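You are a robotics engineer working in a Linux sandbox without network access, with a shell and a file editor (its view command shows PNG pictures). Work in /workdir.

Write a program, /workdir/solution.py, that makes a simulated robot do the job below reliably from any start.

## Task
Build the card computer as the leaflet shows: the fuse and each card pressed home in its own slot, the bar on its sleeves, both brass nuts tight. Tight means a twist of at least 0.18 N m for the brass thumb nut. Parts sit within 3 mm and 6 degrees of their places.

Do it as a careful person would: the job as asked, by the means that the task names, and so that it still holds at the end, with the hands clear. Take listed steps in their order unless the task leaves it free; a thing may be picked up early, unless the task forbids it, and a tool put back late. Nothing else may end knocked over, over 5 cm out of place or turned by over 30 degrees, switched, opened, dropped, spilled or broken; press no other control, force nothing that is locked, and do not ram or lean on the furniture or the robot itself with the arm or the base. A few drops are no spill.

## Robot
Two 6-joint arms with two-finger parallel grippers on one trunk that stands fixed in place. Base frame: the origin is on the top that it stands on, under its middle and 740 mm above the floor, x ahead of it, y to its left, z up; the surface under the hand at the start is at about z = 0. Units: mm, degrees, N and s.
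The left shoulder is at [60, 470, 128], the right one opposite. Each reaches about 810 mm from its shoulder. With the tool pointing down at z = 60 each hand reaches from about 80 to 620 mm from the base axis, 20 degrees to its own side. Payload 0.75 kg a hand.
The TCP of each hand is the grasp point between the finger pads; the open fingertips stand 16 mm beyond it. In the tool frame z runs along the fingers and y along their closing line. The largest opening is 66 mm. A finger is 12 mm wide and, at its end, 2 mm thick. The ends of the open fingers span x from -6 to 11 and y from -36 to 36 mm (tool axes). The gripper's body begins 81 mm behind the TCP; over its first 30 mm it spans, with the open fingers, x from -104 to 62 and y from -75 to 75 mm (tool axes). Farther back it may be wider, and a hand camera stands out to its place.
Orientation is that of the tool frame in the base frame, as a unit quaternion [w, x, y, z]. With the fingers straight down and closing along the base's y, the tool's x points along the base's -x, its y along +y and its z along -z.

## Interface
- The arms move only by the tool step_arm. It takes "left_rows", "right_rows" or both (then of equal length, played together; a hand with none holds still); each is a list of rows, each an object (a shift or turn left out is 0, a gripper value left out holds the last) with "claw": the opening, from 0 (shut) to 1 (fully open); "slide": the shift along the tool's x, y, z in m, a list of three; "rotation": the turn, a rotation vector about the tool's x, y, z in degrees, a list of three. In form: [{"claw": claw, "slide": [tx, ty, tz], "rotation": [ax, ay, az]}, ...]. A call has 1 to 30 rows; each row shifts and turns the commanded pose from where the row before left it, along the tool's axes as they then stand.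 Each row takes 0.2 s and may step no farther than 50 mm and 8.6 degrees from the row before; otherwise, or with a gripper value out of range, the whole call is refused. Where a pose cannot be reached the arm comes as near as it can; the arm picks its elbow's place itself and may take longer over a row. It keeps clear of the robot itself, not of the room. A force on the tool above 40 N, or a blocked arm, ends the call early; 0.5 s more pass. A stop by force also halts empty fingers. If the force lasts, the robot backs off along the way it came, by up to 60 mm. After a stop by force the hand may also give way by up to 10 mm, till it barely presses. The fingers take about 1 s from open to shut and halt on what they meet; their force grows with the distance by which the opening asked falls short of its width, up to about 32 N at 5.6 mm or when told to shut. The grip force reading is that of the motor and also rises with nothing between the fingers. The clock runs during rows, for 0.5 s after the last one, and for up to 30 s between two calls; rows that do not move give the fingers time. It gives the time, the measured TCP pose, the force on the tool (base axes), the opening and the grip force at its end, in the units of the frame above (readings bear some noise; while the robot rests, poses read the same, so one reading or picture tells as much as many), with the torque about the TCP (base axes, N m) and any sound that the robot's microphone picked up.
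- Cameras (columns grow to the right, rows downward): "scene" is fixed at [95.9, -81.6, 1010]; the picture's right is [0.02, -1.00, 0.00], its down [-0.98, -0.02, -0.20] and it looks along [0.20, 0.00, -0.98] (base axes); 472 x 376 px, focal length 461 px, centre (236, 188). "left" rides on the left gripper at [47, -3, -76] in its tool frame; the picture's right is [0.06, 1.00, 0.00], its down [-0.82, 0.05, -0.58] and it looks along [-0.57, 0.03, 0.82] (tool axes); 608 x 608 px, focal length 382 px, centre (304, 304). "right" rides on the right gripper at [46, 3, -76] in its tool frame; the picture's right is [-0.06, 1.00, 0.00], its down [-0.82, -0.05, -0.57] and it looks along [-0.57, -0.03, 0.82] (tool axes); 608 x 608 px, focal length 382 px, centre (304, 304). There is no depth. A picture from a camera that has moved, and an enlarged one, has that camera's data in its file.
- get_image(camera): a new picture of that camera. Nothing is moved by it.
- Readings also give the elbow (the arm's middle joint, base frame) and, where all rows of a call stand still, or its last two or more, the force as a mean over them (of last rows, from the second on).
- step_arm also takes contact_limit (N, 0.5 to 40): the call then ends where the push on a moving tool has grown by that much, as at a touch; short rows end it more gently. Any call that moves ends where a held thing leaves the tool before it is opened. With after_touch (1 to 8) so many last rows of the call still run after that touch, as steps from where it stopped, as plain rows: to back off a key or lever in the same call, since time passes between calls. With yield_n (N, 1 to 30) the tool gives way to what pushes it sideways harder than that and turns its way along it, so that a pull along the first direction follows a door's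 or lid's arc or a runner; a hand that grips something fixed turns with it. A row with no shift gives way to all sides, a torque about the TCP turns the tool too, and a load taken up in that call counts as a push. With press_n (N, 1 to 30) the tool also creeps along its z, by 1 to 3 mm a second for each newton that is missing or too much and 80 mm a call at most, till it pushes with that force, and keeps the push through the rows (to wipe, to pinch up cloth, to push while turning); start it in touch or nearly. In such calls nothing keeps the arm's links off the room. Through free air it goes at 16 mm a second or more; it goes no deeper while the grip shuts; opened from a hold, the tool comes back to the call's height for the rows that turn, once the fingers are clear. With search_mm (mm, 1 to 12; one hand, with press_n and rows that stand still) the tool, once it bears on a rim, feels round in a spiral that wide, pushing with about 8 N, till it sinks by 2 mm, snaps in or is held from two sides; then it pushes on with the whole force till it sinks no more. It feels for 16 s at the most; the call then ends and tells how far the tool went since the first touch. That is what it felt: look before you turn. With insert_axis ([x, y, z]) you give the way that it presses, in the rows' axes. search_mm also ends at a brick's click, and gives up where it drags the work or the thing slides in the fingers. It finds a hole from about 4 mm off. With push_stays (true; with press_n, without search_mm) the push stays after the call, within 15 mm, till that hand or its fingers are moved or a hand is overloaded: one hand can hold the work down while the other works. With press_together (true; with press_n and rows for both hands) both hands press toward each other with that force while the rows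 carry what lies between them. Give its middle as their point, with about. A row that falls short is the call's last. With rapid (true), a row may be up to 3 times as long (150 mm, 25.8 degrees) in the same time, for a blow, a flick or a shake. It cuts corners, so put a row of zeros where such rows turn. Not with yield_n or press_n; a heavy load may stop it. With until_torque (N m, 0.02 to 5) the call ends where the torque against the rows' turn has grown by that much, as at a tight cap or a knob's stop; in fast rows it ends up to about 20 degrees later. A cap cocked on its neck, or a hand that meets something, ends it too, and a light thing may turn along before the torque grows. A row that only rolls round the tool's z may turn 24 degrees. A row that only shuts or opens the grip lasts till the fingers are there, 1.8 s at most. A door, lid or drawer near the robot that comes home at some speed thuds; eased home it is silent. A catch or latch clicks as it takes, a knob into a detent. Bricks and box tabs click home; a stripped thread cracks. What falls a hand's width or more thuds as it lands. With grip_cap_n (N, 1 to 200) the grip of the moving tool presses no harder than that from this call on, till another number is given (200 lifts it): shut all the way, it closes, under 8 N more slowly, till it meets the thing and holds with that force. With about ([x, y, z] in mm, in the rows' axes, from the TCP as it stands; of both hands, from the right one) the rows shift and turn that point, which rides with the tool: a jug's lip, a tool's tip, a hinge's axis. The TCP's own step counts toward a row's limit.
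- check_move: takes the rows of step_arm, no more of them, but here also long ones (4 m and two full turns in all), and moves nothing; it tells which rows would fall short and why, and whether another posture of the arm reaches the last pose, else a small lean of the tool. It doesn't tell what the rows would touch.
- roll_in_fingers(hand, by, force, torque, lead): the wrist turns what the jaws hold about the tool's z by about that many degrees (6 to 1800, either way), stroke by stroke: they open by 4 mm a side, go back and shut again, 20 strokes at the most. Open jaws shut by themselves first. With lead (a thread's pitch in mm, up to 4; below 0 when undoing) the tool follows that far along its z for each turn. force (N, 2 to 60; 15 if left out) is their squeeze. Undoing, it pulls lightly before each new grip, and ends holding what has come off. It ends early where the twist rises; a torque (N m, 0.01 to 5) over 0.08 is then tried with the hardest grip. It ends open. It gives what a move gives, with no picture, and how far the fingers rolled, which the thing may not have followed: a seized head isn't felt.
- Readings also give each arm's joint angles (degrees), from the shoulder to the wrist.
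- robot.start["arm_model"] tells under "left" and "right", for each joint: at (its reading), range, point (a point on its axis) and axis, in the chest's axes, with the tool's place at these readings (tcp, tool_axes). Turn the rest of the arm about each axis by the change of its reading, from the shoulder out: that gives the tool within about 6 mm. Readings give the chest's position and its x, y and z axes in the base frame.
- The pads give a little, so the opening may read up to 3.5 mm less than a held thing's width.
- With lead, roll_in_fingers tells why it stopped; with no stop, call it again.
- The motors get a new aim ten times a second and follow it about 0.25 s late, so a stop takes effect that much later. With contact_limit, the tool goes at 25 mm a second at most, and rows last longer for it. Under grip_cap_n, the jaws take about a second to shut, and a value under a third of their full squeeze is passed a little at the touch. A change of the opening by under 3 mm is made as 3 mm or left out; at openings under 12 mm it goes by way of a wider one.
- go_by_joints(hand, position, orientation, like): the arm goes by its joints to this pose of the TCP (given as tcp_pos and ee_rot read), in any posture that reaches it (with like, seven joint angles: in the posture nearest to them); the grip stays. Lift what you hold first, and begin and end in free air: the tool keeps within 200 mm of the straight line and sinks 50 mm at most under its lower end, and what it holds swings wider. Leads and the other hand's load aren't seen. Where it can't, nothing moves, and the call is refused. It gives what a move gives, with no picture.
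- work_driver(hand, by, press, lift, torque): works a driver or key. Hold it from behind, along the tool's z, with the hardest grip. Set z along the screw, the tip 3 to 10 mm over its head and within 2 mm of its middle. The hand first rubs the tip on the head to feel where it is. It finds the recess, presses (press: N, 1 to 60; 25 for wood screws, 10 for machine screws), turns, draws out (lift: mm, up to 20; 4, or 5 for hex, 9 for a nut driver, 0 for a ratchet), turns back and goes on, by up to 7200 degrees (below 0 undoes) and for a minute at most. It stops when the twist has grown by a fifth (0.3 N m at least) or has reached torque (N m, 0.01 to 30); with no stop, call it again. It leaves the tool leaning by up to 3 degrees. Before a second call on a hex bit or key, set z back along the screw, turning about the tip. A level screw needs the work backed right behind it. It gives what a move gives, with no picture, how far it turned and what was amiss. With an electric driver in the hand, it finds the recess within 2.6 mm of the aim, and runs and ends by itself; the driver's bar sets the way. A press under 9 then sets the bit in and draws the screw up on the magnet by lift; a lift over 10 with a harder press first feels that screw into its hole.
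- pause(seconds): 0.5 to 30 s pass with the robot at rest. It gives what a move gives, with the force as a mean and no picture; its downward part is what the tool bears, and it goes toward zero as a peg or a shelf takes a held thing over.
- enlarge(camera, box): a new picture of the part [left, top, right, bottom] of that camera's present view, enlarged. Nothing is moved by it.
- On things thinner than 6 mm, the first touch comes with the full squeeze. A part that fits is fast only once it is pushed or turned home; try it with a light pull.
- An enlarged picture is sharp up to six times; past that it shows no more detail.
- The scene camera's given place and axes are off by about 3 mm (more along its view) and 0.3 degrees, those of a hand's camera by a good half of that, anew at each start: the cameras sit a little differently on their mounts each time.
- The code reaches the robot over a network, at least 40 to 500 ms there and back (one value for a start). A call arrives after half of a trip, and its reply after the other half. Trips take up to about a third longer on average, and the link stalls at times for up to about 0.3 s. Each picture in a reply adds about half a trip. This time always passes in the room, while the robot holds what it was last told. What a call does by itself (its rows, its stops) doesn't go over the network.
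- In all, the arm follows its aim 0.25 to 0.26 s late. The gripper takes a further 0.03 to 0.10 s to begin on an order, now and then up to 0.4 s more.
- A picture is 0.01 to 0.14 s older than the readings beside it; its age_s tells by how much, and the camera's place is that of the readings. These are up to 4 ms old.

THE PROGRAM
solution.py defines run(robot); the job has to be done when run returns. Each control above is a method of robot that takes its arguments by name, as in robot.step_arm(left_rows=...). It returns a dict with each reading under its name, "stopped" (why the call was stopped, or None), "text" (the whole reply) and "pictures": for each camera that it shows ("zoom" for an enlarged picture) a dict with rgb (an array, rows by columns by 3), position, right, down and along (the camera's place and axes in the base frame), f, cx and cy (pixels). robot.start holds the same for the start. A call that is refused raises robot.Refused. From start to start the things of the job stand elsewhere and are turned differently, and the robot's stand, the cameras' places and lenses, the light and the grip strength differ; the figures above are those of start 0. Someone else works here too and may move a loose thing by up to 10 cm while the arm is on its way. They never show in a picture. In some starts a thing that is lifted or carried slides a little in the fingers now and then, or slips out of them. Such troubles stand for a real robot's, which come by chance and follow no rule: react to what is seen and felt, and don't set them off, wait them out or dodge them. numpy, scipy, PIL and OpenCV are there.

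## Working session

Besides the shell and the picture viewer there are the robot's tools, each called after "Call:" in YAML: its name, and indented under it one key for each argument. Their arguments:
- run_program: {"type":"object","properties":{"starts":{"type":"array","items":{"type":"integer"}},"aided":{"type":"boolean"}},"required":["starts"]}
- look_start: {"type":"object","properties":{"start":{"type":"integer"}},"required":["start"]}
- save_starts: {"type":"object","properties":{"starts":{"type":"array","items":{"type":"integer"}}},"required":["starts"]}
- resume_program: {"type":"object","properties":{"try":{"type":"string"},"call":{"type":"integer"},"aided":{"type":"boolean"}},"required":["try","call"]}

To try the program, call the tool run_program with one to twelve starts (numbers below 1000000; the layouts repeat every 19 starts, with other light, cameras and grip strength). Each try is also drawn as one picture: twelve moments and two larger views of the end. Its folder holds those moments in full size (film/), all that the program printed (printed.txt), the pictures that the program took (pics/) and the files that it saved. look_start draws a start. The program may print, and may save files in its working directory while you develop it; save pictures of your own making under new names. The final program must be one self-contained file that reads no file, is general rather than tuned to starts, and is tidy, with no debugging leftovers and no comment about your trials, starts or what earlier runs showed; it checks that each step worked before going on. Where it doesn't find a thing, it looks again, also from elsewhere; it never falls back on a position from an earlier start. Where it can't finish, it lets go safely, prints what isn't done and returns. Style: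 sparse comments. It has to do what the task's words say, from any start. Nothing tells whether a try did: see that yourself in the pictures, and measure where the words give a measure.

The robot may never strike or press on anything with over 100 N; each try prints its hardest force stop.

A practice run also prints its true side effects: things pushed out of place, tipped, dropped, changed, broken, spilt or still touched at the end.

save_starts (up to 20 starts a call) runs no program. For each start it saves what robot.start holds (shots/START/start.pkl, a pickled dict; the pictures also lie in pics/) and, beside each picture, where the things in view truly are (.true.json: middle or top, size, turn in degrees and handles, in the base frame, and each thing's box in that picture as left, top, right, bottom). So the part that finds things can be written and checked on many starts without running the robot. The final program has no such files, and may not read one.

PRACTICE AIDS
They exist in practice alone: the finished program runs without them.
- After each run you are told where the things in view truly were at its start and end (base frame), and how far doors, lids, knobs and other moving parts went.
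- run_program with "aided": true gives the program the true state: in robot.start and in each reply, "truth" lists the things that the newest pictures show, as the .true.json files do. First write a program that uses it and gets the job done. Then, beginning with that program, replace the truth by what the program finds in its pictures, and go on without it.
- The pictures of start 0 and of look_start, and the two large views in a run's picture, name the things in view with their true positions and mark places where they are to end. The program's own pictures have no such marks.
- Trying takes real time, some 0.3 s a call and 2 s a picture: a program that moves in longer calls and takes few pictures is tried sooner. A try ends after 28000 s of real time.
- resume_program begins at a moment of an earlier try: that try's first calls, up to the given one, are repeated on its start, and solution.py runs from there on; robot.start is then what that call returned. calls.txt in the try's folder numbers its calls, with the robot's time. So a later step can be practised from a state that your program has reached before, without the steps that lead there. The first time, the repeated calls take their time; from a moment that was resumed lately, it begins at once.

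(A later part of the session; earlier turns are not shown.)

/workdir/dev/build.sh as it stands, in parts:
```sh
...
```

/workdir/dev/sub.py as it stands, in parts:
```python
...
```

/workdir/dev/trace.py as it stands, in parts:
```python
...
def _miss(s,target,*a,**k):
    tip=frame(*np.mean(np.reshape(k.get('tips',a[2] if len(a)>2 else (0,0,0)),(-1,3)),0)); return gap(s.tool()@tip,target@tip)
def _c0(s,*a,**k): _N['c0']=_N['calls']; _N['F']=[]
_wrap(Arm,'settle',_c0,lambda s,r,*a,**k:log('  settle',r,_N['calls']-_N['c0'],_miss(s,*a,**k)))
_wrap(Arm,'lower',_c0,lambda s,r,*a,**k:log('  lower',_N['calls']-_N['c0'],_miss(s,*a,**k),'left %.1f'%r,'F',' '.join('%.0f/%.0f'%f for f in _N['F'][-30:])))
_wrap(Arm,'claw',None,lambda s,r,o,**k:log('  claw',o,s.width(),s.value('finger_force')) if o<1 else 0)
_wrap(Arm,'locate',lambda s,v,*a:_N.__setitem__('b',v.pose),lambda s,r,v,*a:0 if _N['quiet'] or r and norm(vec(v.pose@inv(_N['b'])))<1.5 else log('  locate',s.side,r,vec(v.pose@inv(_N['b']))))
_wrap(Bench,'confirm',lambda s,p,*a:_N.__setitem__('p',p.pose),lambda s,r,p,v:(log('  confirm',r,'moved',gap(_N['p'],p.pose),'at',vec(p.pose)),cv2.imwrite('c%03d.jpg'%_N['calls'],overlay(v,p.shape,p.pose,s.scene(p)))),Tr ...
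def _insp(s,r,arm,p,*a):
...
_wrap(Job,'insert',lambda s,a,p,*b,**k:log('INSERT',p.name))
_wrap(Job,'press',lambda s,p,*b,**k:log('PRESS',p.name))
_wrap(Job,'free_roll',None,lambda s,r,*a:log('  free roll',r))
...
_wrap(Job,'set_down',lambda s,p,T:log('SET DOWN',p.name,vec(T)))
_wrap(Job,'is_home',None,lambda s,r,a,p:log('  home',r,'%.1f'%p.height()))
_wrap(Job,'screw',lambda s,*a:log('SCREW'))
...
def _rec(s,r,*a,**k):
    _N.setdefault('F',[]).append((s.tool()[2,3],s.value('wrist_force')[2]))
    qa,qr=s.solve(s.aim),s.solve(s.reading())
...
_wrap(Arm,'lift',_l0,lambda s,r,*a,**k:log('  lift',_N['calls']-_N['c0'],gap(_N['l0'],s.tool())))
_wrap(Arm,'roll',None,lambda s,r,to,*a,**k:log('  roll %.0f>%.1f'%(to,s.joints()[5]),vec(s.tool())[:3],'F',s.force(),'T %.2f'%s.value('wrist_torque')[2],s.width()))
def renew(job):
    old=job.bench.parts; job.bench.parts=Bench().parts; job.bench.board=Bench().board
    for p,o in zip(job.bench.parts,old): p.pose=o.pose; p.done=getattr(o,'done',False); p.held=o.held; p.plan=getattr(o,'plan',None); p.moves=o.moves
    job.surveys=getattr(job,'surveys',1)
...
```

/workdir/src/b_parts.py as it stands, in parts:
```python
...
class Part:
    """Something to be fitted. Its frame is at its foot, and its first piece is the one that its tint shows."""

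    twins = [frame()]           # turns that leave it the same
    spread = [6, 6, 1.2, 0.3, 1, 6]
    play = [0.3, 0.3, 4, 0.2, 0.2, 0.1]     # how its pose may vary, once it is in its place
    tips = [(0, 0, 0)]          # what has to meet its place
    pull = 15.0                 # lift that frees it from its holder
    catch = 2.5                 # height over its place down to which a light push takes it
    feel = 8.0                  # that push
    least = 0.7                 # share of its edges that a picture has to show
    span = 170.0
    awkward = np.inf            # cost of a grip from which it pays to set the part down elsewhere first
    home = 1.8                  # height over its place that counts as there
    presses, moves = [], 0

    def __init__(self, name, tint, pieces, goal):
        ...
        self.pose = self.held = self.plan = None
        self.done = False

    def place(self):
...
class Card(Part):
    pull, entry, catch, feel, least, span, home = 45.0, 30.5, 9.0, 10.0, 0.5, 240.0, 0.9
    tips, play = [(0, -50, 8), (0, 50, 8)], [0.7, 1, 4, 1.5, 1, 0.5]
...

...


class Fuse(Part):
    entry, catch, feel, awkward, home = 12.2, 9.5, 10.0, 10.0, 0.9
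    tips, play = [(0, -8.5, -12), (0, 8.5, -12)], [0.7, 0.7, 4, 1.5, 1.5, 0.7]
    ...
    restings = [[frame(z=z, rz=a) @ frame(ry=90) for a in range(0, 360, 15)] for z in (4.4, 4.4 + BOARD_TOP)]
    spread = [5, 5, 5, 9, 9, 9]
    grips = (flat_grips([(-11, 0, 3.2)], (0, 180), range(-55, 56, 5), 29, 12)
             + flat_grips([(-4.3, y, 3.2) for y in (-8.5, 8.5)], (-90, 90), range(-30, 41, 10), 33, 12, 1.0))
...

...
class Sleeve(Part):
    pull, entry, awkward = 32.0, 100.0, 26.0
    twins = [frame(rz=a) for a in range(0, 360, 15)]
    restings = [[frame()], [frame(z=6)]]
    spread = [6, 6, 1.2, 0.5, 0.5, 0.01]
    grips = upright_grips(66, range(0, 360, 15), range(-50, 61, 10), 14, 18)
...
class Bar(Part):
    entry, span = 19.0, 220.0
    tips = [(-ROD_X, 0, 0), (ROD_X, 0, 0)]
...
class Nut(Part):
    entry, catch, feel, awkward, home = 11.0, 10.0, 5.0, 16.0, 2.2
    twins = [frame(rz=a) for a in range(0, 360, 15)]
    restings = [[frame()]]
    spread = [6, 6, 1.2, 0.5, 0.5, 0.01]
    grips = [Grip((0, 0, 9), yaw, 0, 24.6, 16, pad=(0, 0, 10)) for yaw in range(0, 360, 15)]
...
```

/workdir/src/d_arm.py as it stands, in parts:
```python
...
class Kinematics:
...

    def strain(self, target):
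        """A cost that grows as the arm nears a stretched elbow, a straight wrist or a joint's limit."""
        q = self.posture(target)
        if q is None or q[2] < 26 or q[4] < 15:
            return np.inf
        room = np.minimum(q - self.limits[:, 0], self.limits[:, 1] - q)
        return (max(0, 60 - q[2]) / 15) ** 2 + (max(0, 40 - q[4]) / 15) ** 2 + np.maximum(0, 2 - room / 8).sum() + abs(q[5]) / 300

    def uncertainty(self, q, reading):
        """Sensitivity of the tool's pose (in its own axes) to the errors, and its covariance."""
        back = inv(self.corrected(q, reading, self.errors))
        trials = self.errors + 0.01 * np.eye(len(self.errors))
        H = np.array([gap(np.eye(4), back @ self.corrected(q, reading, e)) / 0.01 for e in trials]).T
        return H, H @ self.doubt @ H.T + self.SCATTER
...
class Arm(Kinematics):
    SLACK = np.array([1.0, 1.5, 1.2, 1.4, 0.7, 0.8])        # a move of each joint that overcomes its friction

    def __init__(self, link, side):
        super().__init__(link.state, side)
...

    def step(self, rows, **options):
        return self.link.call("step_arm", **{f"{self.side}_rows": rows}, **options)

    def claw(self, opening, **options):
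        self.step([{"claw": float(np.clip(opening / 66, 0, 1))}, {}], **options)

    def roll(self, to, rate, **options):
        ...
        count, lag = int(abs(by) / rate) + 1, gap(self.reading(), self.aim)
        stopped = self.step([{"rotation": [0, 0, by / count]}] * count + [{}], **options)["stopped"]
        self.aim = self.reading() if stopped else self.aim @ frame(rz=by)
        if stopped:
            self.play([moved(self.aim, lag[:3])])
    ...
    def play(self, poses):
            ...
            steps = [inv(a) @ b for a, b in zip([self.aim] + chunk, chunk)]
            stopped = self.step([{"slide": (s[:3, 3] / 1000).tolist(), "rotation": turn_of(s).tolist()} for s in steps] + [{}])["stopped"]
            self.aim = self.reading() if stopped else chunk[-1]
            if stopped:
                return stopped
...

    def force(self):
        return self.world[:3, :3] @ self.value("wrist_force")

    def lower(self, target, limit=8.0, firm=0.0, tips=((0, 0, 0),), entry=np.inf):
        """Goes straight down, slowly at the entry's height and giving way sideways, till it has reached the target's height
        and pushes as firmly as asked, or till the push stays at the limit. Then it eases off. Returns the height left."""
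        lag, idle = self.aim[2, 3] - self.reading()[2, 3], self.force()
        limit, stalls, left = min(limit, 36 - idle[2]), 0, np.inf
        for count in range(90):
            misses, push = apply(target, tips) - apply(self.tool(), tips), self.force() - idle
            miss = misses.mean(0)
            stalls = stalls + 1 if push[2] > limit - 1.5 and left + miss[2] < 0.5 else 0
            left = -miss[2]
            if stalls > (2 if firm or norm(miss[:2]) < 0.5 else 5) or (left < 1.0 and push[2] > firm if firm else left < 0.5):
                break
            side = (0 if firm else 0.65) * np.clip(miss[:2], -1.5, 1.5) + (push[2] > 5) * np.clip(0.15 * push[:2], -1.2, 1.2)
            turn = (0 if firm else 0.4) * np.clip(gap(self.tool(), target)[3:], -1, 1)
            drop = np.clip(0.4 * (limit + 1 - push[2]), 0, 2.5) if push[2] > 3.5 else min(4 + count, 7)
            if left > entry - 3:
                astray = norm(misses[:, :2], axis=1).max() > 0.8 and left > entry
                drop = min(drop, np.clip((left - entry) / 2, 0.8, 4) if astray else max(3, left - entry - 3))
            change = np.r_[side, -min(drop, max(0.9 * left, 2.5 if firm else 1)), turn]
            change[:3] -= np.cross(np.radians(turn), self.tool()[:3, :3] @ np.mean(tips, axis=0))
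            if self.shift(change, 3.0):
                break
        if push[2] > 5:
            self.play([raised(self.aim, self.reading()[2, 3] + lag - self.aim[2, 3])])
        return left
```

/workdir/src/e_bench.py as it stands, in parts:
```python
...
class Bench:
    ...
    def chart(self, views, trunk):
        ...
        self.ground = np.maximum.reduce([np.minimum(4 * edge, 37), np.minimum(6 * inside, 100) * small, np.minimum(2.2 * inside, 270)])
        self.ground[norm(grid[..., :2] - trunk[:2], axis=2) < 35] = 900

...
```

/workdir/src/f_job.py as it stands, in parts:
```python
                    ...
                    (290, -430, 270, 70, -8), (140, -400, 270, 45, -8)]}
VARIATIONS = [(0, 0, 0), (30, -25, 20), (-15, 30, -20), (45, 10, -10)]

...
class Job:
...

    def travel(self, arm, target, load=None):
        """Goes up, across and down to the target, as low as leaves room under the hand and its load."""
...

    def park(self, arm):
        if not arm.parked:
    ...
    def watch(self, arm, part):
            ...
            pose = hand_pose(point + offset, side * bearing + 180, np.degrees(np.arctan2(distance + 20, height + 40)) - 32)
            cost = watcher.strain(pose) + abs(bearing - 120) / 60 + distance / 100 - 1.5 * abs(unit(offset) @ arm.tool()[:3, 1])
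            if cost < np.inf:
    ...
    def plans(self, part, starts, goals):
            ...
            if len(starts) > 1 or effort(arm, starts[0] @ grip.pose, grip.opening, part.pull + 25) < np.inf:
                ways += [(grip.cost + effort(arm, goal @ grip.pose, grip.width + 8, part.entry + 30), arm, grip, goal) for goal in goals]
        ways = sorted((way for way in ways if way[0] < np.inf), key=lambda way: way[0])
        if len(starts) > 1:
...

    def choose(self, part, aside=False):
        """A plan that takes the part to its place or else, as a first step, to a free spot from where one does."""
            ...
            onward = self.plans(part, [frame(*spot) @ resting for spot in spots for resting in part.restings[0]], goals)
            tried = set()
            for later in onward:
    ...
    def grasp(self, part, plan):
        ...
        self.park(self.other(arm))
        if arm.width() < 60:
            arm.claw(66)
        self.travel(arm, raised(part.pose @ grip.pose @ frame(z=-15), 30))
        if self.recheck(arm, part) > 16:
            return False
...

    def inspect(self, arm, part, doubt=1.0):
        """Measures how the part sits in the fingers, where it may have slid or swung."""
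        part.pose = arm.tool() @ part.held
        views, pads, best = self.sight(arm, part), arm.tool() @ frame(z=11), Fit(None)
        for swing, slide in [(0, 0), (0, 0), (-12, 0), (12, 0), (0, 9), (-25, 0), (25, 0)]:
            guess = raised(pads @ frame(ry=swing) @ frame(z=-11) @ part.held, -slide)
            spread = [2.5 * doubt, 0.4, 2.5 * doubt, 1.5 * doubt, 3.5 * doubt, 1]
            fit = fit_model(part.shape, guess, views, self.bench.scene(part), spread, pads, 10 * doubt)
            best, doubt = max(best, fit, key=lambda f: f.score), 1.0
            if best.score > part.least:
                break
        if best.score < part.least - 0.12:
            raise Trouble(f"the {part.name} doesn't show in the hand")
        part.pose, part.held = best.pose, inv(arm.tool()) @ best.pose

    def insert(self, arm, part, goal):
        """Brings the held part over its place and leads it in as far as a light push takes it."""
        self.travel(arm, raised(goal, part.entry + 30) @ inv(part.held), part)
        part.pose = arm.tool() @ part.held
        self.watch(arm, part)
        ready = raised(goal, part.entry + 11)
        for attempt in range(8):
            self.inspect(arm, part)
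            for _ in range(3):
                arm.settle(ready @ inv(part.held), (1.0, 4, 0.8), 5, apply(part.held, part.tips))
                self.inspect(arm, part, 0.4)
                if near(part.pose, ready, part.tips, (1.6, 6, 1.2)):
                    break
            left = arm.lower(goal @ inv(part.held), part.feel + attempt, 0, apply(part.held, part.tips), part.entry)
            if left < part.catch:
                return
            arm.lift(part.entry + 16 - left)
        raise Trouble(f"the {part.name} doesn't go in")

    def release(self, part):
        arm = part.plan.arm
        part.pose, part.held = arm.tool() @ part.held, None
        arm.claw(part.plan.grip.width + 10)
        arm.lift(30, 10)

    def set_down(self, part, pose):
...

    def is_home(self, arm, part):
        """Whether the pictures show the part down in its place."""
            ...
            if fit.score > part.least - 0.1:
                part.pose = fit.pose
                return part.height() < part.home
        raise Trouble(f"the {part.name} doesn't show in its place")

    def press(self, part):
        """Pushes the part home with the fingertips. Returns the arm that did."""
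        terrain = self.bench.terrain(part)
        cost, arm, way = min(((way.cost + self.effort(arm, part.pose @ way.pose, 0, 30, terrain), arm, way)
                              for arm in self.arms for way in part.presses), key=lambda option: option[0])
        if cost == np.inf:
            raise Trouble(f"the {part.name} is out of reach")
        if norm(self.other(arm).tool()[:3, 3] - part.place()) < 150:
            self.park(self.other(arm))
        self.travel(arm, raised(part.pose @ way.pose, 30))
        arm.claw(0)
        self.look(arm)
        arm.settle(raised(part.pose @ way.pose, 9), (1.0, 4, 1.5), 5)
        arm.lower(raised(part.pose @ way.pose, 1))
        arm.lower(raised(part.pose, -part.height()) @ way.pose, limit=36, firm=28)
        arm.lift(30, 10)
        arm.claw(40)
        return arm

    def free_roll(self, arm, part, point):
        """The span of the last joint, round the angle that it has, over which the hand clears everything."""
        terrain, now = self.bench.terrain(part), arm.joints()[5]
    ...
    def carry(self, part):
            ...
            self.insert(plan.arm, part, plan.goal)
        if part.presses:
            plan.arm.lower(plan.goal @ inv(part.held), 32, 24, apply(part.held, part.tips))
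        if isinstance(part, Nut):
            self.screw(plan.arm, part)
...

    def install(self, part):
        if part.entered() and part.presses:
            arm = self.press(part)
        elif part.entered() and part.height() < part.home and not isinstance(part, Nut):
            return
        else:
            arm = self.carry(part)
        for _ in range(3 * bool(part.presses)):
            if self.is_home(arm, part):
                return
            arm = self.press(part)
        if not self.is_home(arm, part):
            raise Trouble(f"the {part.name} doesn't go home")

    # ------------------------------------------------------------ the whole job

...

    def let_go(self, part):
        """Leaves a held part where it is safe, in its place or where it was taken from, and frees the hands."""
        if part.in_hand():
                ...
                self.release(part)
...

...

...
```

View /tmp/m.jpg

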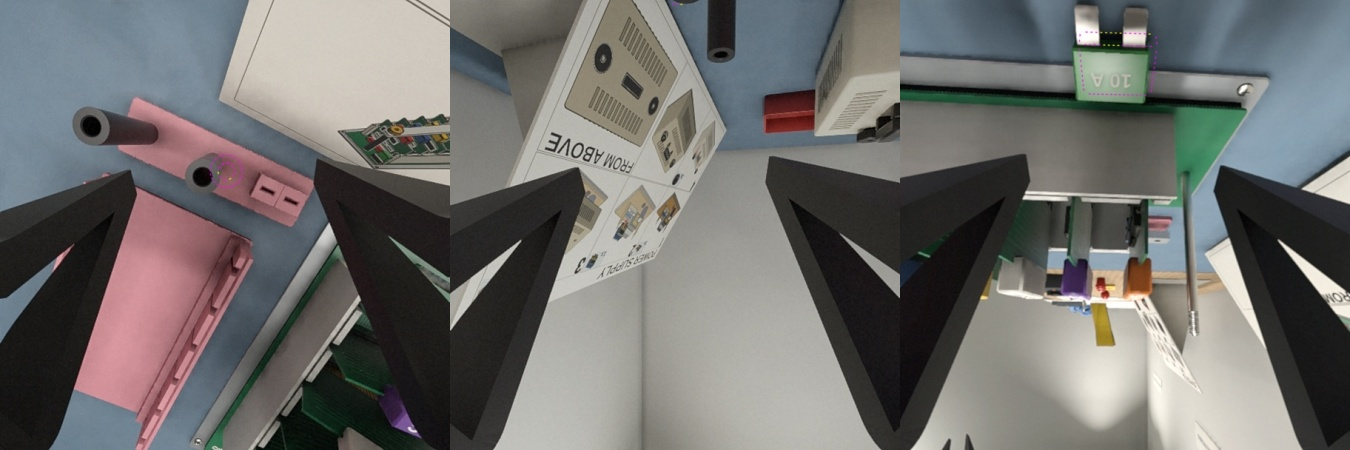

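```bash
cd /workdir; cat > /tmp/ed1.py <<'E'
from sub import *
# ---- arm
sub(A,'''    SLACK = np.array([1.0, 1.5, 1.2, 1.4, 0.7, 0.8])        # a move of each joint that overcomes its friction
''','''    SLACK = np.array([1.0, 1.5, 1.2, 1.4, 0.7, 0.8])        # a move of each joint that overcomes its friction
    COMPLIANCE = np.array([0.25, 0.21, 0.19, 0.8, 0.31, 2.0])       # degrees for each N m
''')
cut(A,'    def strain(self, target):','    def uncertainty','''    def strain(self, target):
        """A cost that grows as the arm nears a stretched or folded elbow, a straight wrist, a joint's limit or its own base."""
        q = self.posture(target)
        if q is None:
            return np.inf
        room, folded = np.minimum(q - self.limits[:, 0], self.limits[:, 1] - q), max(0, q[2] - 130)
        if (q[2] < 26 or q[4] < 15 or room.min() < 7 or folded > (32 if abs(q[5]) < 10 else 17)
                or norm(apply(inv(self.world), target[:3, 3]) - self.pivots[0]) < 150):
            return np.inf
        return ((max(0, 60 - q[2]) / 15) ** 2 + (max(0, 40 - q[4]) / 15) ** 2 + (folded / 10) ** 2
                + np.maximum(0, 2.5 - room / 8).sum() + abs(q[5]) * (1 + folded / 4) / 300)

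''')
cut(A,'    def step(self, rows','    def claw','''    def step(self, rows, end, **options):
        """Plays rows that take the command to the end pose. Returns why they stopped or fell short, if they did."""
        reply = self.link.call("step_arm", **{f"{self.side}_rows": rows}, **options)
        stopped = reply["stopped"] or ("out of reach" if "out of reach" in reply["text"] else None)
        self.aim = self.reading() if stopped else end
        if stopped and not reply["stopped"]:
            with contextlib.suppress(Trouble):      # sets the command to where the arm stands, as a stop does
                self.link.call("go_by_joints", hand=self.side, position=self.value("tcp_pos"), orientation=self.value("ee_rot"),
                               like=self.value("joint angles"))
        return stopped

''')
sub(A,'''    def claw(self, opening, **options):
        self.step([{"claw": float(np.clip(opening / 66, 0, 1))}, {}], **options)''','''    def claw(self, opening):
        self.step([{"claw": float(np.clip(opening / 66, 0, 1))}, {}], self.aim)''')
sub(A,'''        stopped = self.step([{"rotation": [0, 0, by / count]}] * count + [{}], **options)["stopped"]
        self.aim = self.reading() if stopped else self.aim @ frame(rz=by)
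''','''        stopped = self.step([{"rotation": [0, 0, by / count]}] * count + [{}], self.aim @ frame(rz=by), **options)
''')
sub(A,'''            stopped = self.step([{"slide": (s[:3, 3] / 1000).tolist(), "rotation": turn_of(s).tolist()} for s in steps] + [{}])["stopped"]
            self.aim = self.reading() if stopped else chunk[-1]
''','''            stopped = self.step([{"slide": (s[:3, 3] / 1000).tolist(), "rotation": turn_of(s).tolist()} for s in steps] + [{}], chunk[-1])
''')
cut(A,'    def force(self):',None,'''    def force(self):
        return self.value("wrist_force")[2]

    def yielding(self):
        """How far the tool shifts and turns, in world axes, for each newton that pushes it straight up."""
        T, points, axes = self.chain(self.joints())
        jacobian = np.r_[np.radians(np.cross(axes, T[:3, 3] - points)).T, axes.T]
        give = jacobian @ (self.COMPLIANCE * np.degrees(jacobian[2]) / 1000)
        return (give.reshape(2, 3) @ self.world[:3, :3].T).ravel()

    def lower(self, target, tips=((0, 0, 0),), feel=8.0, entry=np.inf, firm=(0.0, 0.0)):
        """Goes straight down to the target, slowly at the entry's height. It stops where the push stays at feel or, below the
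        first figure of firm, reaches the second. The command allows for the joints' give, so that the push is straight.
        Ends eased off, and returns the height that was left."""
        idle, free, sunk = self.force(), self.reading()[2, 3] - self.aim[2, 3], 0.0
        stalls, left, guided, skew = 0, np.inf, False, np.zeros(6)
        for count in range(90):
            misses, push = apply(target, tips) - apply(self.tool(), tips), self.force() - idle
            miss, give, behind = misses.mean(0), self.yielding(), self.reading()[2, 3] - self.aim[2, 3]
            limit, patience = (min(firm[1], 35 - idle), 0) if -miss[2] < firm[0] else (feel, 2)
            stalls = stalls + 1 if push > limit - 1.5 and left + miss[2] < 0.5 else 0
            left, touching = -miss[2], push > 3.5
            free = free if touching else behind
            sunk = behind - free
            if left < 0.5 or stalls > patience:
                break
            if left < entry - 8 < np.inf and not guided:
                target, guided = moved(target, np.r_[-np.clip(miss[:2], -1.3, 1.3), 0]), True
                continue
            change = np.zeros(6)
            if touching:
                change[2] = -give[2] * np.clip(0.8 * (limit + 1 - push), 0, 4)
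                sunk -= change[2]
            else:
                drop = min(4 + count, 7, max(0.9 * left, 1))
                if left > entry - 3:
                    astray = norm(misses[:, :2], axis=1).max() > 0.8 and left > entry
                    drop = min(drop, np.clip((left - entry) / 2, 0.8, 4) if astray else max(3, left - entry - 3))
                change = np.r_[0.65 * np.clip(miss[:2], -1.5, 1.5), -drop, 0.4 * np.clip(gap(self.tool(), target)[3:], -1, 1)]
                change[:3] -= np.cross(np.radians(change[3:]), self.tool()[:3, :3] @ np.mean(tips, axis=0))
                change[[0, 1, 3, 4, 5]] *= 0.5 if guided else 1
            wanted = -sunk * give / give[2] * [1, 1, 0, 1, 1, 1]
            if self.shift(change + wanted - skew, 3.0):
                return left
            skew = wanted
        if sunk > 1:
            self.shift(np.r_[0, 0, sunk, 0, 0, 0] - skew, 8.0)
        return left
''')
# ---- parts
sub(P,'''    catch = 2.5                 # height over its place down to which a light push takes it
    feel = 8.0                  # that push
''','''    feel, firm = 8.0, 8.0       # the push with which it seeks its place, and the one once it is well in
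    sway = 0.0                  # how much it matters that the other camera sees it swing in the fingers
''')
sub(P,'''    home = 1.8                  # height over its place that counts as there
    presses, moves = [], 0
''','''    home = 2.2                  # height over its place that counts as there
    presses, moves = [], 0
''')
sub(P,'''    """Something to be fitted. Its frame is at its foot, and its first piece is the one that its tint shows."""
''','''    """Something to be fitted. Its frame is at its foot, and its first piece is the one that its tint shows.

    entry is the height over its place at which it first meets it, and catch the one from which it may be let go.
    """
''')
sub(P,'''        self.done = False
''','''        self.done, self.failed = False, []
''')
sub(P,'pull, entry, catch, feel, least, span, home = 45.0, 30.5, 9.0, 10.0, 0.5, 240.0, 0.9','pull, entry, catch, feel, firm, least, span = 45.0, 30.5, 9.0, 10.0, 22.0, 0.5, 240.0')
sub(P,'entry, catch, feel, awkward, home = 12.2, 9.5, 10.0, 10.0, 0.9','entry, catch, feel, firm, awkward = 12.2, 9.5, 10.0, 22.0, 10.0')
sub(P,'pull, entry, awkward = 32.0, 100.0, 26.0','pull, entry, catch, feel, firm, sway, awkward = 32.0, 100.0, 45.0, 6.0, 14.0, 4.0, 26.0')
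sub(P,'''    restings = [[frame()], [frame(z=6)]]
''','''    restings, spares = [[frame(z=6)]], [frame()]
''')
sub(P,'''    spread = [5, 5, 5, 9, 9, 9]
''','''    spread, spares = [5, 5, 5, 9, 9, 9], restings[0]
''')
sub(P,'entry, span = 19.0, 220.0','entry, catch, feel, span = 19.0, 8.0, 6.0, 220.0')
sub(P,'entry, catch, feel, awkward, home = 11.0, 10.0, 5.0, 16.0, 2.2','entry, catch, feel, firm, awkward = 11.0, 10.0, 5.0, 6.0, 16.0')
sub(P,'''    restings = [[frame()]]
''','''    restings, spares = [[frame()]], [frame()]
''')
sub(P,'''    presses, moves = [], 0
''','''    spares = []                 # ways in which it may be set down on the bare bench
    presses, moves = [], 0
''')
# ---- job
cut(J,'    def travel(self','    def park','''    def corner(self, arm, pose, level, inward):
        """A posture above the pose, drawn in toward the arm's own side, at the level or as high as the arm gets."""
        toward = apply(arm.base(arm.errors), HUB[arm.side]) - pose[:3, 3]
        pose = moved(pose, inward * unit(toward * [1, 1, 0]))
        postures = (arm.posture(raised(pose, rise)) for rise in np.arange(level - pose[2, 3], -40, -20))
        return next((q for q in postures if q is not None and q[2] > 22), None)

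    def travel(self, arm, target, load=None):
        """Goes up, across and down to the target, by the shortest such way that leaves room round the hand and its load."""
        terrain, start, end, routes = self.bench.terrain(load), arm.tool(), arm.posture(target), []
        points = np.vstack(hand_points(round(arm.width())) + ([apply(load.held, load.surface)] if load else []))
        for rise, inward in sorted(itertools.product(range(0, 260, 20), (0, 60, 130)), key=lambda way: way[0] + 2 * way[1]):
            level = max(start[2, 3], target[2, 3]) + rise
            route = [self.corner(arm, pose, level, by) for pose, by in ((start, 0), (start, inward), (target, inward), (target, 0))] + [end]
            if any(q is None for q in route):
                continue
            path = [arm.predict(q) for a, b in zip(route, route[1:]) for q in np.linspace(a, b, int(norm((b - a) / [2, 2, 2, 4, 4, 6])) + 1)]
            aways = [min(norm(gap(T, pose)[[0, 1, 3, 4, 5]]) for pose in (start, target)) for T in path]
            margins = [4 if away < 20 else 10 if away < 55 else 20 for away in aways]
            routes.append((max(terrain.depth(apply(T, points), m) + m - 4 for T, m in zip(path, margins)), route))
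            if routes[-1][0] <= 0:
                break
        depth, route = min(routes + [(np.inf, None)], key=lambda way: way[0])
        if depth > 12:
            raise Trouble(f"no clear way for the {arm.side} arm")
        arm.parked, rise = False, arm.predict(route[0])[2, 3] - start[2, 3]
        if rise > 5 and arm.shift([0, 0, rise], 20):
            raise Trouble(f"the {arm.side} arm cannot rise")
        self.sweep(arm, *[b for a, b in zip(route[:-2], route[1:-1]) if norm(b - a) > 1 and norm(end - b) > 1], end)

''')
sub(J,'''VARIATIONS = ''','''HUB = {"left": (260, 330, 0), "right": (260, -330, 0)}
VARIATIONS = ''')
sub(J,"- 1.5 * abs(unit(offset) @ arm.tool()[:3, 1])","- (1.5 + part.sway) * abs(unit(offset) @ arm.tool()[:3, 1])")
sub(J,'''                ways += [(grip.cost + effort(arm, goal @ grip.pose, grip.width + 8, part.entry + 30), arm, grip, goal) for goal in goals]
''','''                sight = unit(np.array([-0.5, 0.87 if arm.side == "right" else -0.87, 0]))
                ways += [(grip.cost + 6 * part.failed.count(grip) + part.sway * (1 - abs((goal @ grip.pose)[:3, 1] @ sight))
                          + effort(arm, goal @ grip.pose, grip.width + 8, part.entry + 30), arm, grip, goal) for goal in goals]
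''')
cut(J,'    def choose(self','            tried = set()','''    def spares(self, part):
        """Poses in which the part could be set down on free bench."""
        terrain, base = self.bench.terrain(part), self.arms[0].base(self.arms[0].errors)
        spots = [apply(base, (x, y, 0)) * [1, 1, 0] for x in range(110, 440, 45) for y in range(-380, 260, 45)]
        return [frame(*spot) @ resting for spot in spots for resting in part.spares
                if terrain.depth(spot + [[15, 15, 0], [15, -15, 0], [-15, 15, 0], [-15, -15, 0]], 20) <= 0]

    def choose(self, part, aside=False):
        """A plan that takes the part to its place or else, as a first step, to a free spot from where one does."""
        goals = [part.goal @ twin for twin in part.twins]
        direct = [] if aside else self.plans(part, [part.pose], goals)[:1]
        if part.spares and not (direct and (direct[0].cost < part.awkward or part.moves > 1)):
            onward = self.plans(part, self.spares(part), goals)
''')
sub(J,'''        if arm.width() < 60:
            arm.claw(66)
        self.travel(arm, raised(part.pose @ grip.pose @ frame(z=-15), 30))
''','''        terrain, above = self.bench.terrain(part), raised(part.pose @ grip.pose @ frame(z=-15), 30)
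        roomy = all(terrain.crowding(pose, 66) < 8 for pose in (above, raised(part.pose @ grip.pose, 20)))
        arm.claw(66 if roomy else grip.opening)
        self.travel(arm, above if roomy else raised(part.pose @ grip.pose, 35))
''')
cut(J,'    def inspect(self','    def is_home','''    def inspect(self, arm, part, doubt=1.0):
        """Measures how the part sits in the fingers. They hold it square, but it may have slid or swung between them."""
        part.pose = arm.tool() @ part.held
        views, pads, best = self.sight(arm, part), arm.tool() @ frame(z=11), Fit(None)
        square = frame(z=-11) @ inv(part.plan.grip.pose)
        dx, _, dz, _, swung, _ = gap(np.eye(4), frame(z=-11) @ part.held @ inv(square))
        for swing, slide in [(0, 0), (0, 0), (-12, 0), (12, 0), (0, 9), (-25, 0), (25, 0)]:
            guess = raised(pads @ frame(dx, 0, dz, ry=swung + swing) @ square, -slide)
            fit = fit_model(part.shape, guess, views, self.bench.scene(part), [2.5 * doubt, 0.4, 2.5 * doubt, 0.7, 3.5 * doubt, 0.7],
                            pads, 10 * doubt)
            best, doubt = max(best, fit, key=lambda f: f.score), 1.0
            if best.score > part.least:
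                break
        if best.score < part.least - 0.12:
            raise Trouble(f"the {part.name} doesn't show in the hand")
        part.pose, part.held = best.pose, inv(arm.tool()) @ best.pose

    def insert(self, arm, part, goal):
        """Brings the held part over its place and leads it in. If it lands on a rim, it tries again, then a little to each side."""
        self.travel(arm, raised(goal, part.entry + 30) @ inv(part.held), part)
        part.pose = arm.tool() @ part.held
        self.watch(arm, part)
        for aside in [(0, 0), (0, 0), (1.2, 0), (-1.2, 0), (0, 1.2), (0, -1.2), (0, 0)]:
            aim = moved(goal, aside + (0,))
            ready = raised(aim, part.entry + 11)
            self.inspect(arm, part)
            for _ in range(3):
                arm.settle(ready @ inv(part.held), (1.0, 4, 0.8), 5, apply(part.held, part.tips))
                self.inspect(arm, part, 0.4)
                if near(part.pose, ready, part.tips, (1.6, 6, 1.2)):
                    break
            left = arm.lower(aim @ inv(part.held), apply(part.held, part.tips), part.feel, part.entry,
                             (max(part.catch, part.entry - 15), part.firm))
            part.pose = arm.tool() @ part.held
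            if left < part.catch and part.entered():
                return
            arm.lift(part.entry + 16 - left)
        raise Trouble(f"the {part.name} doesn't go in")

    def release(self, part, opening=None):
        arm = part.plan.arm
        part.pose, part.held = arm.tool() @ part.held, None
        arm.claw(opening or part.plan.grip.width + 10)
        arm.lift(30, 10)

    def set_down(self, part, pose):
        arm = part.plan.arm
        self.travel(arm, raised(pose, part.pull + 10) @ inv(part.held), part)
        with contextlib.suppress(Trouble):
            self.inspect(arm, part)
        target = pose @ inv(part.held)
        arm.settle(raised(target, part.pull - 3), (2, 6, 2), 3)
        arm.lower(raised(target, -5), firm=(np.inf, 5))
        self.release(part, part.plan.grip.opening)
        part.pose, part.moves = pose, part.moves + 1

''')
sub(J,'''                part.pose = fit.pose
                return part.height() < part.home
''','''                return fit.pose[2, 3] - part.goal[2, 3] < part.home
''')
cut(J,'    def press(self','    def free_roll','''    def press(self, part):
        """Pushes the part with the fingertips. Returns whether it bore the full push at the height of its place."""
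        terrain, home = self.bench.terrain(part), raised(part.pose, -part.height())
        cost, arm, way = min(((way.cost + self.effort(arm, home @ way.pose, 0, 40, terrain), arm, way)
                              for arm in self.arms for way in part.presses), key=lambda option: option[0])
        if cost == np.inf:
            raise Trouble(f"the {part.name} is out of reach")
        if not arm.parked or norm(self.other(arm).tool()[:3, 3] - part.place()) < 200:
            pass
        if norm(self.other(arm).tool()[:3, 3] - part.place()) < 150:
            self.park(self.other(arm))
        self.travel(arm, raised(home @ way.pose, 35))
        self.look(arm)
        arm.claw(0)
        arm.settle(raised(home @ way.pose, 15), (1.0, 4, 1.5), 5)
        left = arm.lower(raised(home @ way.pose, -4), firm=(np.inf, 29)) - 4
        arm.lift(30, 10)
        arm.claw(40)
        return -3 < left < part.home

'''.replace('''        if not arm.parked or norm(self.other(arm).tool()[:3, 3] - part.place()) < 200:
            pass
''',''))
sub(J,'''        if part.presses:
            plan.arm.lower(plan.goal @ inv(part.held), 32, 24, apply(part.held, part.tips))
''','')
cut(J,'    def install(self','    # ------------------------------------------------------------ the whole job','''    def install(self, part):
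        if part.presses:
            home = part.entered() and self.press(part)
            if not home:
                self.carry(part)
                home = self.press(part) or self.press(part)
        else:
            home = part.entered() and part.height() < part.home and not isinstance(part, Nut)
            home = home or self.is_home(self.carry(part), part)
        if not home:
            raise Trouble(f"the {part.name} doesn't go home")
        part.pose = min((part.goal @ twin for twin in part.twins), key=lambda goal: norm(gap(goal, part.pose)))

''')
cut(J,'    def let_go(self','        part.held = None\n        for arm','''    def let_go(self, part):
        """Leaves a held part where it is safe: in its place, on free bench or in its holder. Then frees the hands."""
        if part.in_hand():
            arm, grip = part.plan.arm, part.plan.grip
            part.pose = arm.tool() @ part.held
            if part.entered() and part.height() < part.catch:
                self.release(part)
            else:
                arm.lift(part.entry + 12 - part.height() if part.entered() else 12)
                terrain = self.bench.terrain(part)
                havens = [(self.effort(arm, pose @ twin @ grip.pose, grip.opening, 50, terrain), pose @ twin)
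                          for pose in self.spares(part) for twin in part.twins]
                self.set_down(part, min(havens + [(50, part.plan.start)], key=lambda haven: haven[0])[1])
''')
sub(J,'''                print(f"Trouble: {trouble}.")
''','''                print(f"Trouble: {trouble}.")
                part.failed += [part.plan.grip] if part.plan else []
''')
sub(J,"if part.awkward < np.inf and part.pose is not None and all(","if part.spares and part.pose is not None and all(")
sub(B,"< 35] = 900","< 38] = 900")
# ---- trace
sub(T,"s.value('wrist_force')[2]))","s.value('wrist_force')[2]))")
sub(T,"'F',s.force(),","'F',np.array(s.value('wrist_force')),")
sub(T,"""k.get('tips',a[2] if len(a)>2 else (0,0,0))""","""k.get('tips',next((x for x in a if np.ndim(x)==2),(0,0,0)))""")
sub(T,"' '.join('%.0f/%.0f'%f for f in _N['F'][-30:])","' '.join('%.0f/%.0f'%f for f in _N['F'][-14:]),_N['lat']")
sub(T,"    _N.setdefault('F',[])","    if s.value('wrist_force')[2]>=max([f[1] for f in _N.get('F',[])]+[-99]): _N['lat']=np.array(s.value('wrist_force')[:2])\n    _N.setdefault('F',[])")
sub(T,"p.moves=o.moves","p.moves=o.moves; p.failed=[]")
sub(T,"lambda s,p,*a:_N.__setitem__('p',p.pose),lambda s,r,p,v:(","lambda s,p,*a:_N.update(p=p.pose,best=None),lambda s,r,p,v:(r or _keep('x%d'%_N['calls'],_N['best'][0],*_N['best'][1]) if _N['best'] else 0,")
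sub(T,"log('  confirm',r,'moved'","log('  confirm',r,_N['best'][0].score if _N['best'] else '','moved'")
sub(T,"_wrap(Job,'press',lambda s,p,*b,**k:log('PRESS',p.name))","_wrap(Job,'press',lambda s,p,*b,**k:log('PRESS',p.name),lambda s,r,p:log('  pressed',r))")
sub(T,"log('  home',r,'%.1f'%p.height())","log('  home',r)")
E
cd dev; PYTHONPATH=. python3 /tmp/ed1.py; cd ..; cat > dev/e17.py <<'E'
def run(robot):
  try:
    job=Job(robot); job.survey(); P=job.bench.parts; snap(job,'s')
    for p in (P[0],P[1]): job.persist(job.install,p); p.done=True
    snap(job,'f')
    real=job.bench.terrain
    p=P[6]
    if all(abs(p.place()[:2]) < (128, 68)): job.persist(job.move_aside,p)
    Bench.terrain=lambda s,without=None,later=False: Terrain(np.maximum(s.ground,height_map(s.scene(without)+[(c.shape,c.goal) for c in s.parts[2:6]])))
    job.install(p)
  except Exception: log(traceback.format_exc()[-600:])
E
dev/build.sh dev/trace.py dev/e17.py
```

```text
(no output)
```

```bash
cd /workdir; sed -i 's/arm.lower(raised(target, -5), firm=(np.inf, 5))/arm.lower(raised(target, -5), feel=6)/' src/f_job.py; dev/build.sh dev/trace.py dev/e17.py; python3 -m pyflakes solution.py 2>/dev/null | head
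```

```text
(no output)
```

Call:
run_program:
  starts: [0,9,10,13,15,16]

```text
start 0: the program ran to its end; ended at 314 s after 182 calls; force stops 0; side effects: none; picture: runs/038_start0/film.png
truly, at the start (base frame, mm): holding bar middle [342.0, -220.0, 18.0], turned -92.0 degrees; spacer sleeve middle [456.0, 163.0, 46.0], turned 95.0 degrees; spacer sleeve middle [459.0, 117.0, 46.0], turned 95.0 degrees; processor card middle [327.0, 99.0, 44.0], turned -80.0 degrees; memory card middle [232.0, 83.0, 44.0], turned -80.0 degrees; program card middle [390.0, 110.0, 44.0], turned -80.0 degrees; video card middle [264.0, 88.0, 44.0], turned -80.0 degrees; sound card middle [359.0, 105.0, 44.0], turned -80.0 degrees; serial card middle [296.0, 94.0, 44.0], turned -80.0 degrees; green blade fuse middle [402.0, -17.0, 5.0], turned 1.0 degrees; brass thumb nut middle [102.0, -83.0, 7.0], turned -34.0 degrees; brass thumb nut middle [203.0, -318.0, 7.0], turned 169.0 degrees; pink card holder middle [312.0, 97.0, 18.0], turned -80.0 degrees; black thumb nut middle [335.0, 255.0, 79.0], turned -90.0 degrees; pink peg holder middle [460.0, 113.0, 13.0], turned -85.0 degrees; pink bar rest middle [342.0, -220.0, 7.0], turned -92.0 degrees
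truly, at the end (base frame, mm): holding bar middle [342.0, -220.0, 18.0], turned -92.0 degrees; spacer sleeve middle [456.0, 163.0, 46.0], turned 95.0 degrees; spacer sleeve middle [459.0, 117.0, 46.0], turned 95.0 degrees; processor card middle [327.0, 98.0, 44.0], turned -80.0 degrees; memory card middle [233.0, 82.0, 44.0], turned -80.0 degrees; program card middle [390.0, 109.0, 44.0], turned -80.0 degrees; video card middle [356.0, -98.0, 52.0], turned -90.0 degrees; sound card middle [388.0, -97.0, 52.0], turned -90.0 degrees; serial card middle [296.0, 93.0, 44.0], turned -80.0 degrees; green blade fuse middle [402.0, -17.0, 5.0], turned 1.0 degrees; brass thumb nut middle [102.0, -83.0, 7.0], turned -34.0 degrees; brass thumb nut middle [203.0, -318.0, 7.0], turned 169.0 degrees; pink card holder middle [313.0, 96.0, 18.0], turned -80.0 degrees; pink bar rest middle [342.0, -220.0, 7.0], turned -92.0 degrees; black thumb nut middle [335.0, 255.0, 79.0], turned -90.0 degrees; pink peg holder middle [460.0, 113.0, 13.0], turned -85.0 degrees

start 9: the program ran to its end; ended at 573 s after 298 calls; force stops 1, the hardest at 40 N; side effects: none; picture: runs/038_start9/film.png
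truly, at the start (base frame, mm): holding bar middle [325.0, -229.0, 18.0], turned -88.0 degrees; spacer sleeve middle [422.0, 175.0, 46.0], turned 92.0 degrees; spacer sleeve middle [423.0, 129.0, 46.0], turned 92.0 degrees; processor card middle [232.0, 50.0, 44.0], turned -89.0 degrees; memory card middle [136.0, 48.0, 44.0], turned -89.0 degrees; program card middle [296.0, 51.0, 44.0], turned -89.0 degrees; video card middle [168.0, 49.0, 44.0], turned -89.0 degrees; sound card middle [264.0, 51.0, 44.0], turned -89.0 degrees; serial card middle [200.0, 49.0, 44.0], turned -89.0 degrees; green blade fuse middle [395.0, -188.0, 5.0], turned 111.0 degrees; brass thumb nut middle [278.0, -319.0, 7.0], turned 110.0 degrees; brass thumb nut middle [80.0, -206.0, 7.0], turned 149.0 degrees; black thumb nut middle [335.0, 255.0, 79.0], turned -90.0 degrees; pink peg holder middle [423.0, 125.0, 13.0], turned -88.0 degrees; pink card holder middle [217.0, 50.0, 18.0], turned -89.0 degrees; power supply cover middle [335.0, 313.0, 53.0], turned -90.0 degrees
truly, at the end (base frame, mm): holding bar middle [325.0, -229.0, 18.0], turned -88.0 degrees; spacer sleeve middle [422.0, 175.0, 46.0], turned 92.0 degrees; spacer sleeve middle [423.0, 129.0, 46.0], turned 92.0 degrees; processor card middle [232.0, 50.0, 44.0], turned -89.0 degrees; memory card middle [136.0, 48.0, 44.0], turned -89.0 degrees; program card middle [296.0, 51.0, 44.0], turned -89.0 degrees; video card middle [356.0, -97.0, 52.0], turned -90.0 degrees; sound card middle [388.0, -97.0, 52.0], turned -90.0 degrees; serial card middle [200.0, 49.0, 44.0], turned -89.0 degrees; green blade fuse middle [228.0, -140.0, 30.0], turned 90.0 degrees; brass thumb nut middle [278.0, -319.0, 7.0], turned 110.0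 degrees; brass thumb nut middle [80.0, -206.0, 7.0], turned 149.0 degrees; pink bar rest middle [325.0, -229.0, 7.0], turned -88.0 degrees; pink card holder middle [217.0, 49.0, 18.0], turned -89.0 degrees; pink peg holder middle [423.0, 125.0, 13.0], turned -88.0 degrees; black thumb nut middle [335.0, 255.0, 79.0], turned -90.0 degrees

start 10: the program ran to its end; ended at 649 s after 357 calls; force stops 0; side effects: none; picture: runs/038_start10/film.png
truly, at the start (base frame, mm): holding bar middle [329.0, -234.0, 18.0], turned -94.0 degrees; spacer sleeve middle [459.0, 109.0, 46.0], turned 89.0 degrees; spacer sleeve middle [458.0, 63.0, 46.0], turned 89.0 degrees; processor card middle [331.0, 70.0, 44.0], turned -92.0 degrees; memory card middle [235.0, 72.0, 44.0], turned -92.0 degrees; program card middle [395.0, 68.0, 44.0], turned -92.0 degrees; video card middle [267.0, 72.0, 44.0], turned -92.0 degrees; sound card middle [363.0, 69.0, 44.0], turned -92.0 degrees; serial card middle [299.0, 71.0, 44.0], turned -92.0 degrees; green blade fuse middle [225.0, -29.0, 9.0], turned 179.0 degrees; brass thumb nut middle [57.0, -169.0, 7.0], turned 167.0 degrees; brass thumb nut middle [167.0, -14.0, 7.0], turned -84.0 degrees; black thumb nut middle [335.0, 255.0, 79.0], turned -90.0 degrees; pink card holder middle [316.0, 70.0, 18.0], turned -92.0 degrees; pink peg holder middle [458.0, 59.0, 13.0], turned -91.0 degrees; pink bar rest middle [329.0, -234.0, 7.0], turned -94.0 degrees
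truly, at the end (base frame, mm): holding bar middle [329.0, -234.0, 18.0], turned -94.0 degrees; spacer sleeve middle [459.0, 109.0, 46.0], turned 89.0 degrees; spacer sleeve middle [458.0, 63.0, 46.0], turned 89.0 degrees; processor card middle [330.0, 69.0, 44.0], turned -92.0 degrees; memory card middle [234.0, 72.0, 44.0], turned -92.0 degrees; program card middle [394.0, 67.0, 44.0], turned -92.0 degrees; video card middle [356.0, -97.0, 52.0], turned -90.0 degrees; sound card middle [388.0, -97.0, 52.0], turned -90.0 degrees; serial card middle [298.0, 70.0, 44.0], turned -92.0 degrees; green blade fuse middle [228.0, -139.0, 31.0], turned 90.0 degrees; brass thumb nut middle [57.0, -169.0, 7.0], turned 167.0 degrees; brass thumb nut middle [167.0, -14.0, 7.0], turned -84.0 degrees; pink card holder middle [315.0, 69.0, 18.0], turned -92.0 degrees; pink bar rest middle [329.0, -234.0, 7.0], turned -94.0 degrees; black thumb nut middle [335.0, 255.0, 79.0], turned -90.0 degrees; pink peg holder middle [458.0, 59.0, 13.0], turned -91.0 degrees

start 13: the program ran to its end; ended at 316 s after 181 calls; force stops 0; side effects: none; picture: runs/038_start13/film.png
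truly, at the start (base frame, mm): holding bar middle [366.0, -251.0, 18.0], turned -73.0 degrees; spacer sleeve middle [456.0, 140.0, 46.0], turned 87.0 degrees; spacer sleeve middle [454.0, 94.0, 46.0], turned 87.0 degrees; processor card middle [318.0, 107.0, 44.0], turned -71.0 degrees; memory card middle [227.0, 76.0, 44.0], turned -71.0 degrees; program card middle [378.0, 128.0, 44.0], turned -71.0 degrees; video card middle [257.0, 87.0, 44.0], turned -71.0 degrees; sound card middle [348.0, 117.0, 44.0], turned -71.0 degrees; serial card middle [287.0, 97.0, 44.0], turned -71.0 degrees; green blade fuse middle [457.0, -27.0, 8.0], turned 166.0 degrees; brass thumb nut middle [121.0, -236.0, 7.0], turned -126.0 degrees; brass thumb nut middle [176.0, -92.0, 7.0], turned 63.0 degrees; black thumb nut middle [335.0, 255.0, 79.0], turned -90.0 degrees; pink card holder middle [304.0, 102.0, 18.0], turned -71.0 degrees; pink bar rest middle [366.0, -251.0, 7.0], turned -73.0 degrees; pink peg holder middle [454.0, 90.0, 13.0], turned -93.0 degrees
truly, at the end (base frame, mm): holding bar middle [366.0, -251.0, 18.0], turned -73.0 degrees; spacer sleeve middle [456.0, 140.0, 46.0], turned 87.0 degrees; spacer sleeve middle [454.0, 94.0, 46.0], turned 87.0 degrees; processor card middle [317.0, 109.0, 44.0], turned -71.0 degrees; memory card middle [226.0, 78.0, 44.0], turned -71.0 degrees; program card middle [377.0, 130.0, 44.0], turned -71.0 degrees; video card middle [356.0, -98.0, 52.0], turned -90.0 degrees; sound card middle [388.0, -97.0, 52.0], turned -90.0 degrees; serial card middle [287.0, 99.0, 44.0], turned -71.0 degrees; brass thumb nut middle [121.0, -236.0, 7.0], turned -126.0 degrees; brass thumb nut middle [176.0, -92.0, 7.0], turned 63.0 degrees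; pink bar rest middle [366.0, -251.0, 7.0], turned -73.0 degrees; pink peg holder middle [454.0, 90.0, 13.0], turned -93.0 degrees; computer leaflet middle [606.0, -178.0, 133.0], turned -90.0 degrees; black thumb nut middle [335.0, 371.0, 79.0], turned -90.0 degrees; pink card holder middle [303.0, 105.0, 18.0], turned -71.0 degrees

start 15: the program ran to its end; ended at 535 s after 341 calls; force stops 0; side effects: none; picture: runs/038_start15/film.png
truly, at the start (base frame, mm): holding bar middle [311.0, -240.0, 18.0], turned -107.0 degrees; spacer sleeve middle [461.0, 166.0, 46.0], turned 79.0 degrees; spacer sleeve middle [452.0, 121.0, 46.0], turned 79.0 degrees; processor card middle [255.0, 108.0, 44.0], turned -58.0 degrees; memory card middle [174.0, 57.0, 44.0], turned -58.0 degrees; program card middle [309.0, 142.0, 44.0], turned -58.0 degrees; video card middle [201.0, 74.0, 44.0], turned -58.0 degrees; sound card middle [282.0, 125.0, 44.0], turned -58.0 degrees; serial card middle [228.0, 91.0, 44.0], turned -58.0 degrees; green blade fuse middle [465.0, -171.0, 8.0], turned 37.0 degrees; brass thumb nut middle [147.0, -245.0, 7.0], turned 118.0 degrees; brass thumb nut middle [392.0, -343.0, 7.0], turned -110.0 degrees; black thumb nut middle [335.0, 255.0, 79.0], turned -90.0 degrees; pink bar rest middle [311.0, -240.0, 7.0], turned -107.0 degrees; pink card holder middle [242.0, 100.0, 18.0], turned -58.0 degrees; pink peg holder middle [452.0, 117.0, 13.0], turned -101.0 degrees
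truly, at the end (base frame, mm): holding bar middle [311.0, -240.0, 18.0], turned -107.0 degrees; spacer sleeve middle [461.0, 166.0, 46.0], turned 79.0 degrees; spacer sleeve middle [452.0, 121.0, 46.0], turned 79.0 degrees; processor card middle [255.0, 108.0, 44.0], turned -58.0 degrees; memory card middle [174.0, 57.0, 44.0], turned -58.0 degrees; program card middle [309.0, 142.0, 44.0], turned -58.0 degrees; video card middle [356.0, -97.0, 52.0], turned -90.0 degrees; sound card middle [388.0, -97.0, 52.0], turned -90.0 degrees; serial card middle [228.0, 91.0, 44.0], turned -58.0 degrees; green blade fuse middle [228.0, -140.0, 30.0], turned 90.0 degrees; brass thumb nut middle [147.0, -245.0, 7.0], turned 118.0 degrees; brass thumb nut middle [392.0, -343.0, 7.0], turned -110.0 degrees; pink card holder middle [243.0, 100.0, 18.0], turned -58.0 degrees; pink bar rest middle [311.0, -240.0, 7.0], turned -107.0 degrees; black thumb nut middle [335.0, 255.0, 79.0], turned -90.0 degrees; pink peg holder middle [452.0, 117.0, 13.0], turned -101.0 degrees

start 16: the program ran to its end; ended at 794 s after 472 calls; force stops 0; side effects: none; picture: runs/038_start16/film.png
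truly, at the start (base frame, mm): holding bar middle [336.0, -360.0, 18.0], turned -99.0 degrees; spacer sleeve middle [426.0, 53.0, 46.0], turned 100.0 degrees; spacer sleeve middle [434.0, 8.0, 46.0], turned 100.0 degrees; processor card middle [276.0, -17.0, 44.0], turned -106.0 degrees; memory card middle [184.0, 10.0, 44.0], turned -106.0 degrees; program card middle [338.0, -35.0, 44.0], turned -106.0 degrees; video card middle [215.0, 1.0, 44.0], turned -106.0 degrees; sound card middle [307.0, -26.0, 44.0], turned -106.0 degrees; serial card middle [246.0, -8.0, 44.0], turned -106.0 degrees; green blade fuse middle [452.0, -178.0, 14.0], turned -113.0 degrees; brass thumb nut middle [161.0, -171.0, 7.0], turned -91.0 degrees; brass thumb nut middle [118.0, -303.0, 7.0], turned 145.0 degrees; red scrap tray middle [405.0, 382.0, 14.0], turned -90.0 degrees; pink bar rest middle [336.0, -360.0, 7.0], turned -99.0 degrees; burnt regulator module middle [290.0, 362.0, 29.0], turned -90.0 degrees; black thumb nut middle [335.0, 271.0, 79.0], turned -90.0 degrees
truly, at the end (base frame, mm): holding bar middle [336.0, -360.0, 18.0], turned -99.0 degrees; spacer sleeve middle [426.0, 53.0, 46.0], turned 100.0 degrees; spacer sleeve middle [434.0, 8.0, 46.0], turned 100.0 degrees; processor card middle [276.0, -17.0, 44.0], turned -107.0 degrees; memory card middle [184.0, 10.0, 44.0], turned -107.0 degrees; program card middle [337.0, -35.0, 44.0], turned -106.0 degrees; video card middle [356.0, -197.0, 52.0], turned -90.0 degrees; sound card middle [388.0, -197.0, 52.0], turned -90.0 degrees; serial card middle [245.0, -8.0, 44.0], turned -107.0 degrees; green blade fuse middle [452.0, -178.0, 14.0], turned -113.0 degrees; brass thumb nut middle [161.0, -171.0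, 7.0], turned -91.0 degrees; brass thumb nut middle [118.0, -303.0, 7.0], turned 145.0 degrees; burnt regulator module middle [290.0, 362.0, 29.0], turned -90.0 degrees; black thumb nut middle [335.0, 271.0, 79.0], turned -90.0 degrees; pink module holder middle [285.0, 365.0, 11.0], turned -90.0 degrees; pink bar rest middle [336.0, -360.0, 7.0], turned -99.0 degrees
Trouble: the video card doesn't go home.
Trouble: the fuse is out of reach.
Trouble: the fuse cannot be found.
Trouble: the fuse cannot be found.
Trouble: the fuse cannot be found.
Trouble: the fuse is out of reach.
Trouble: the fuse is out of reach.
```

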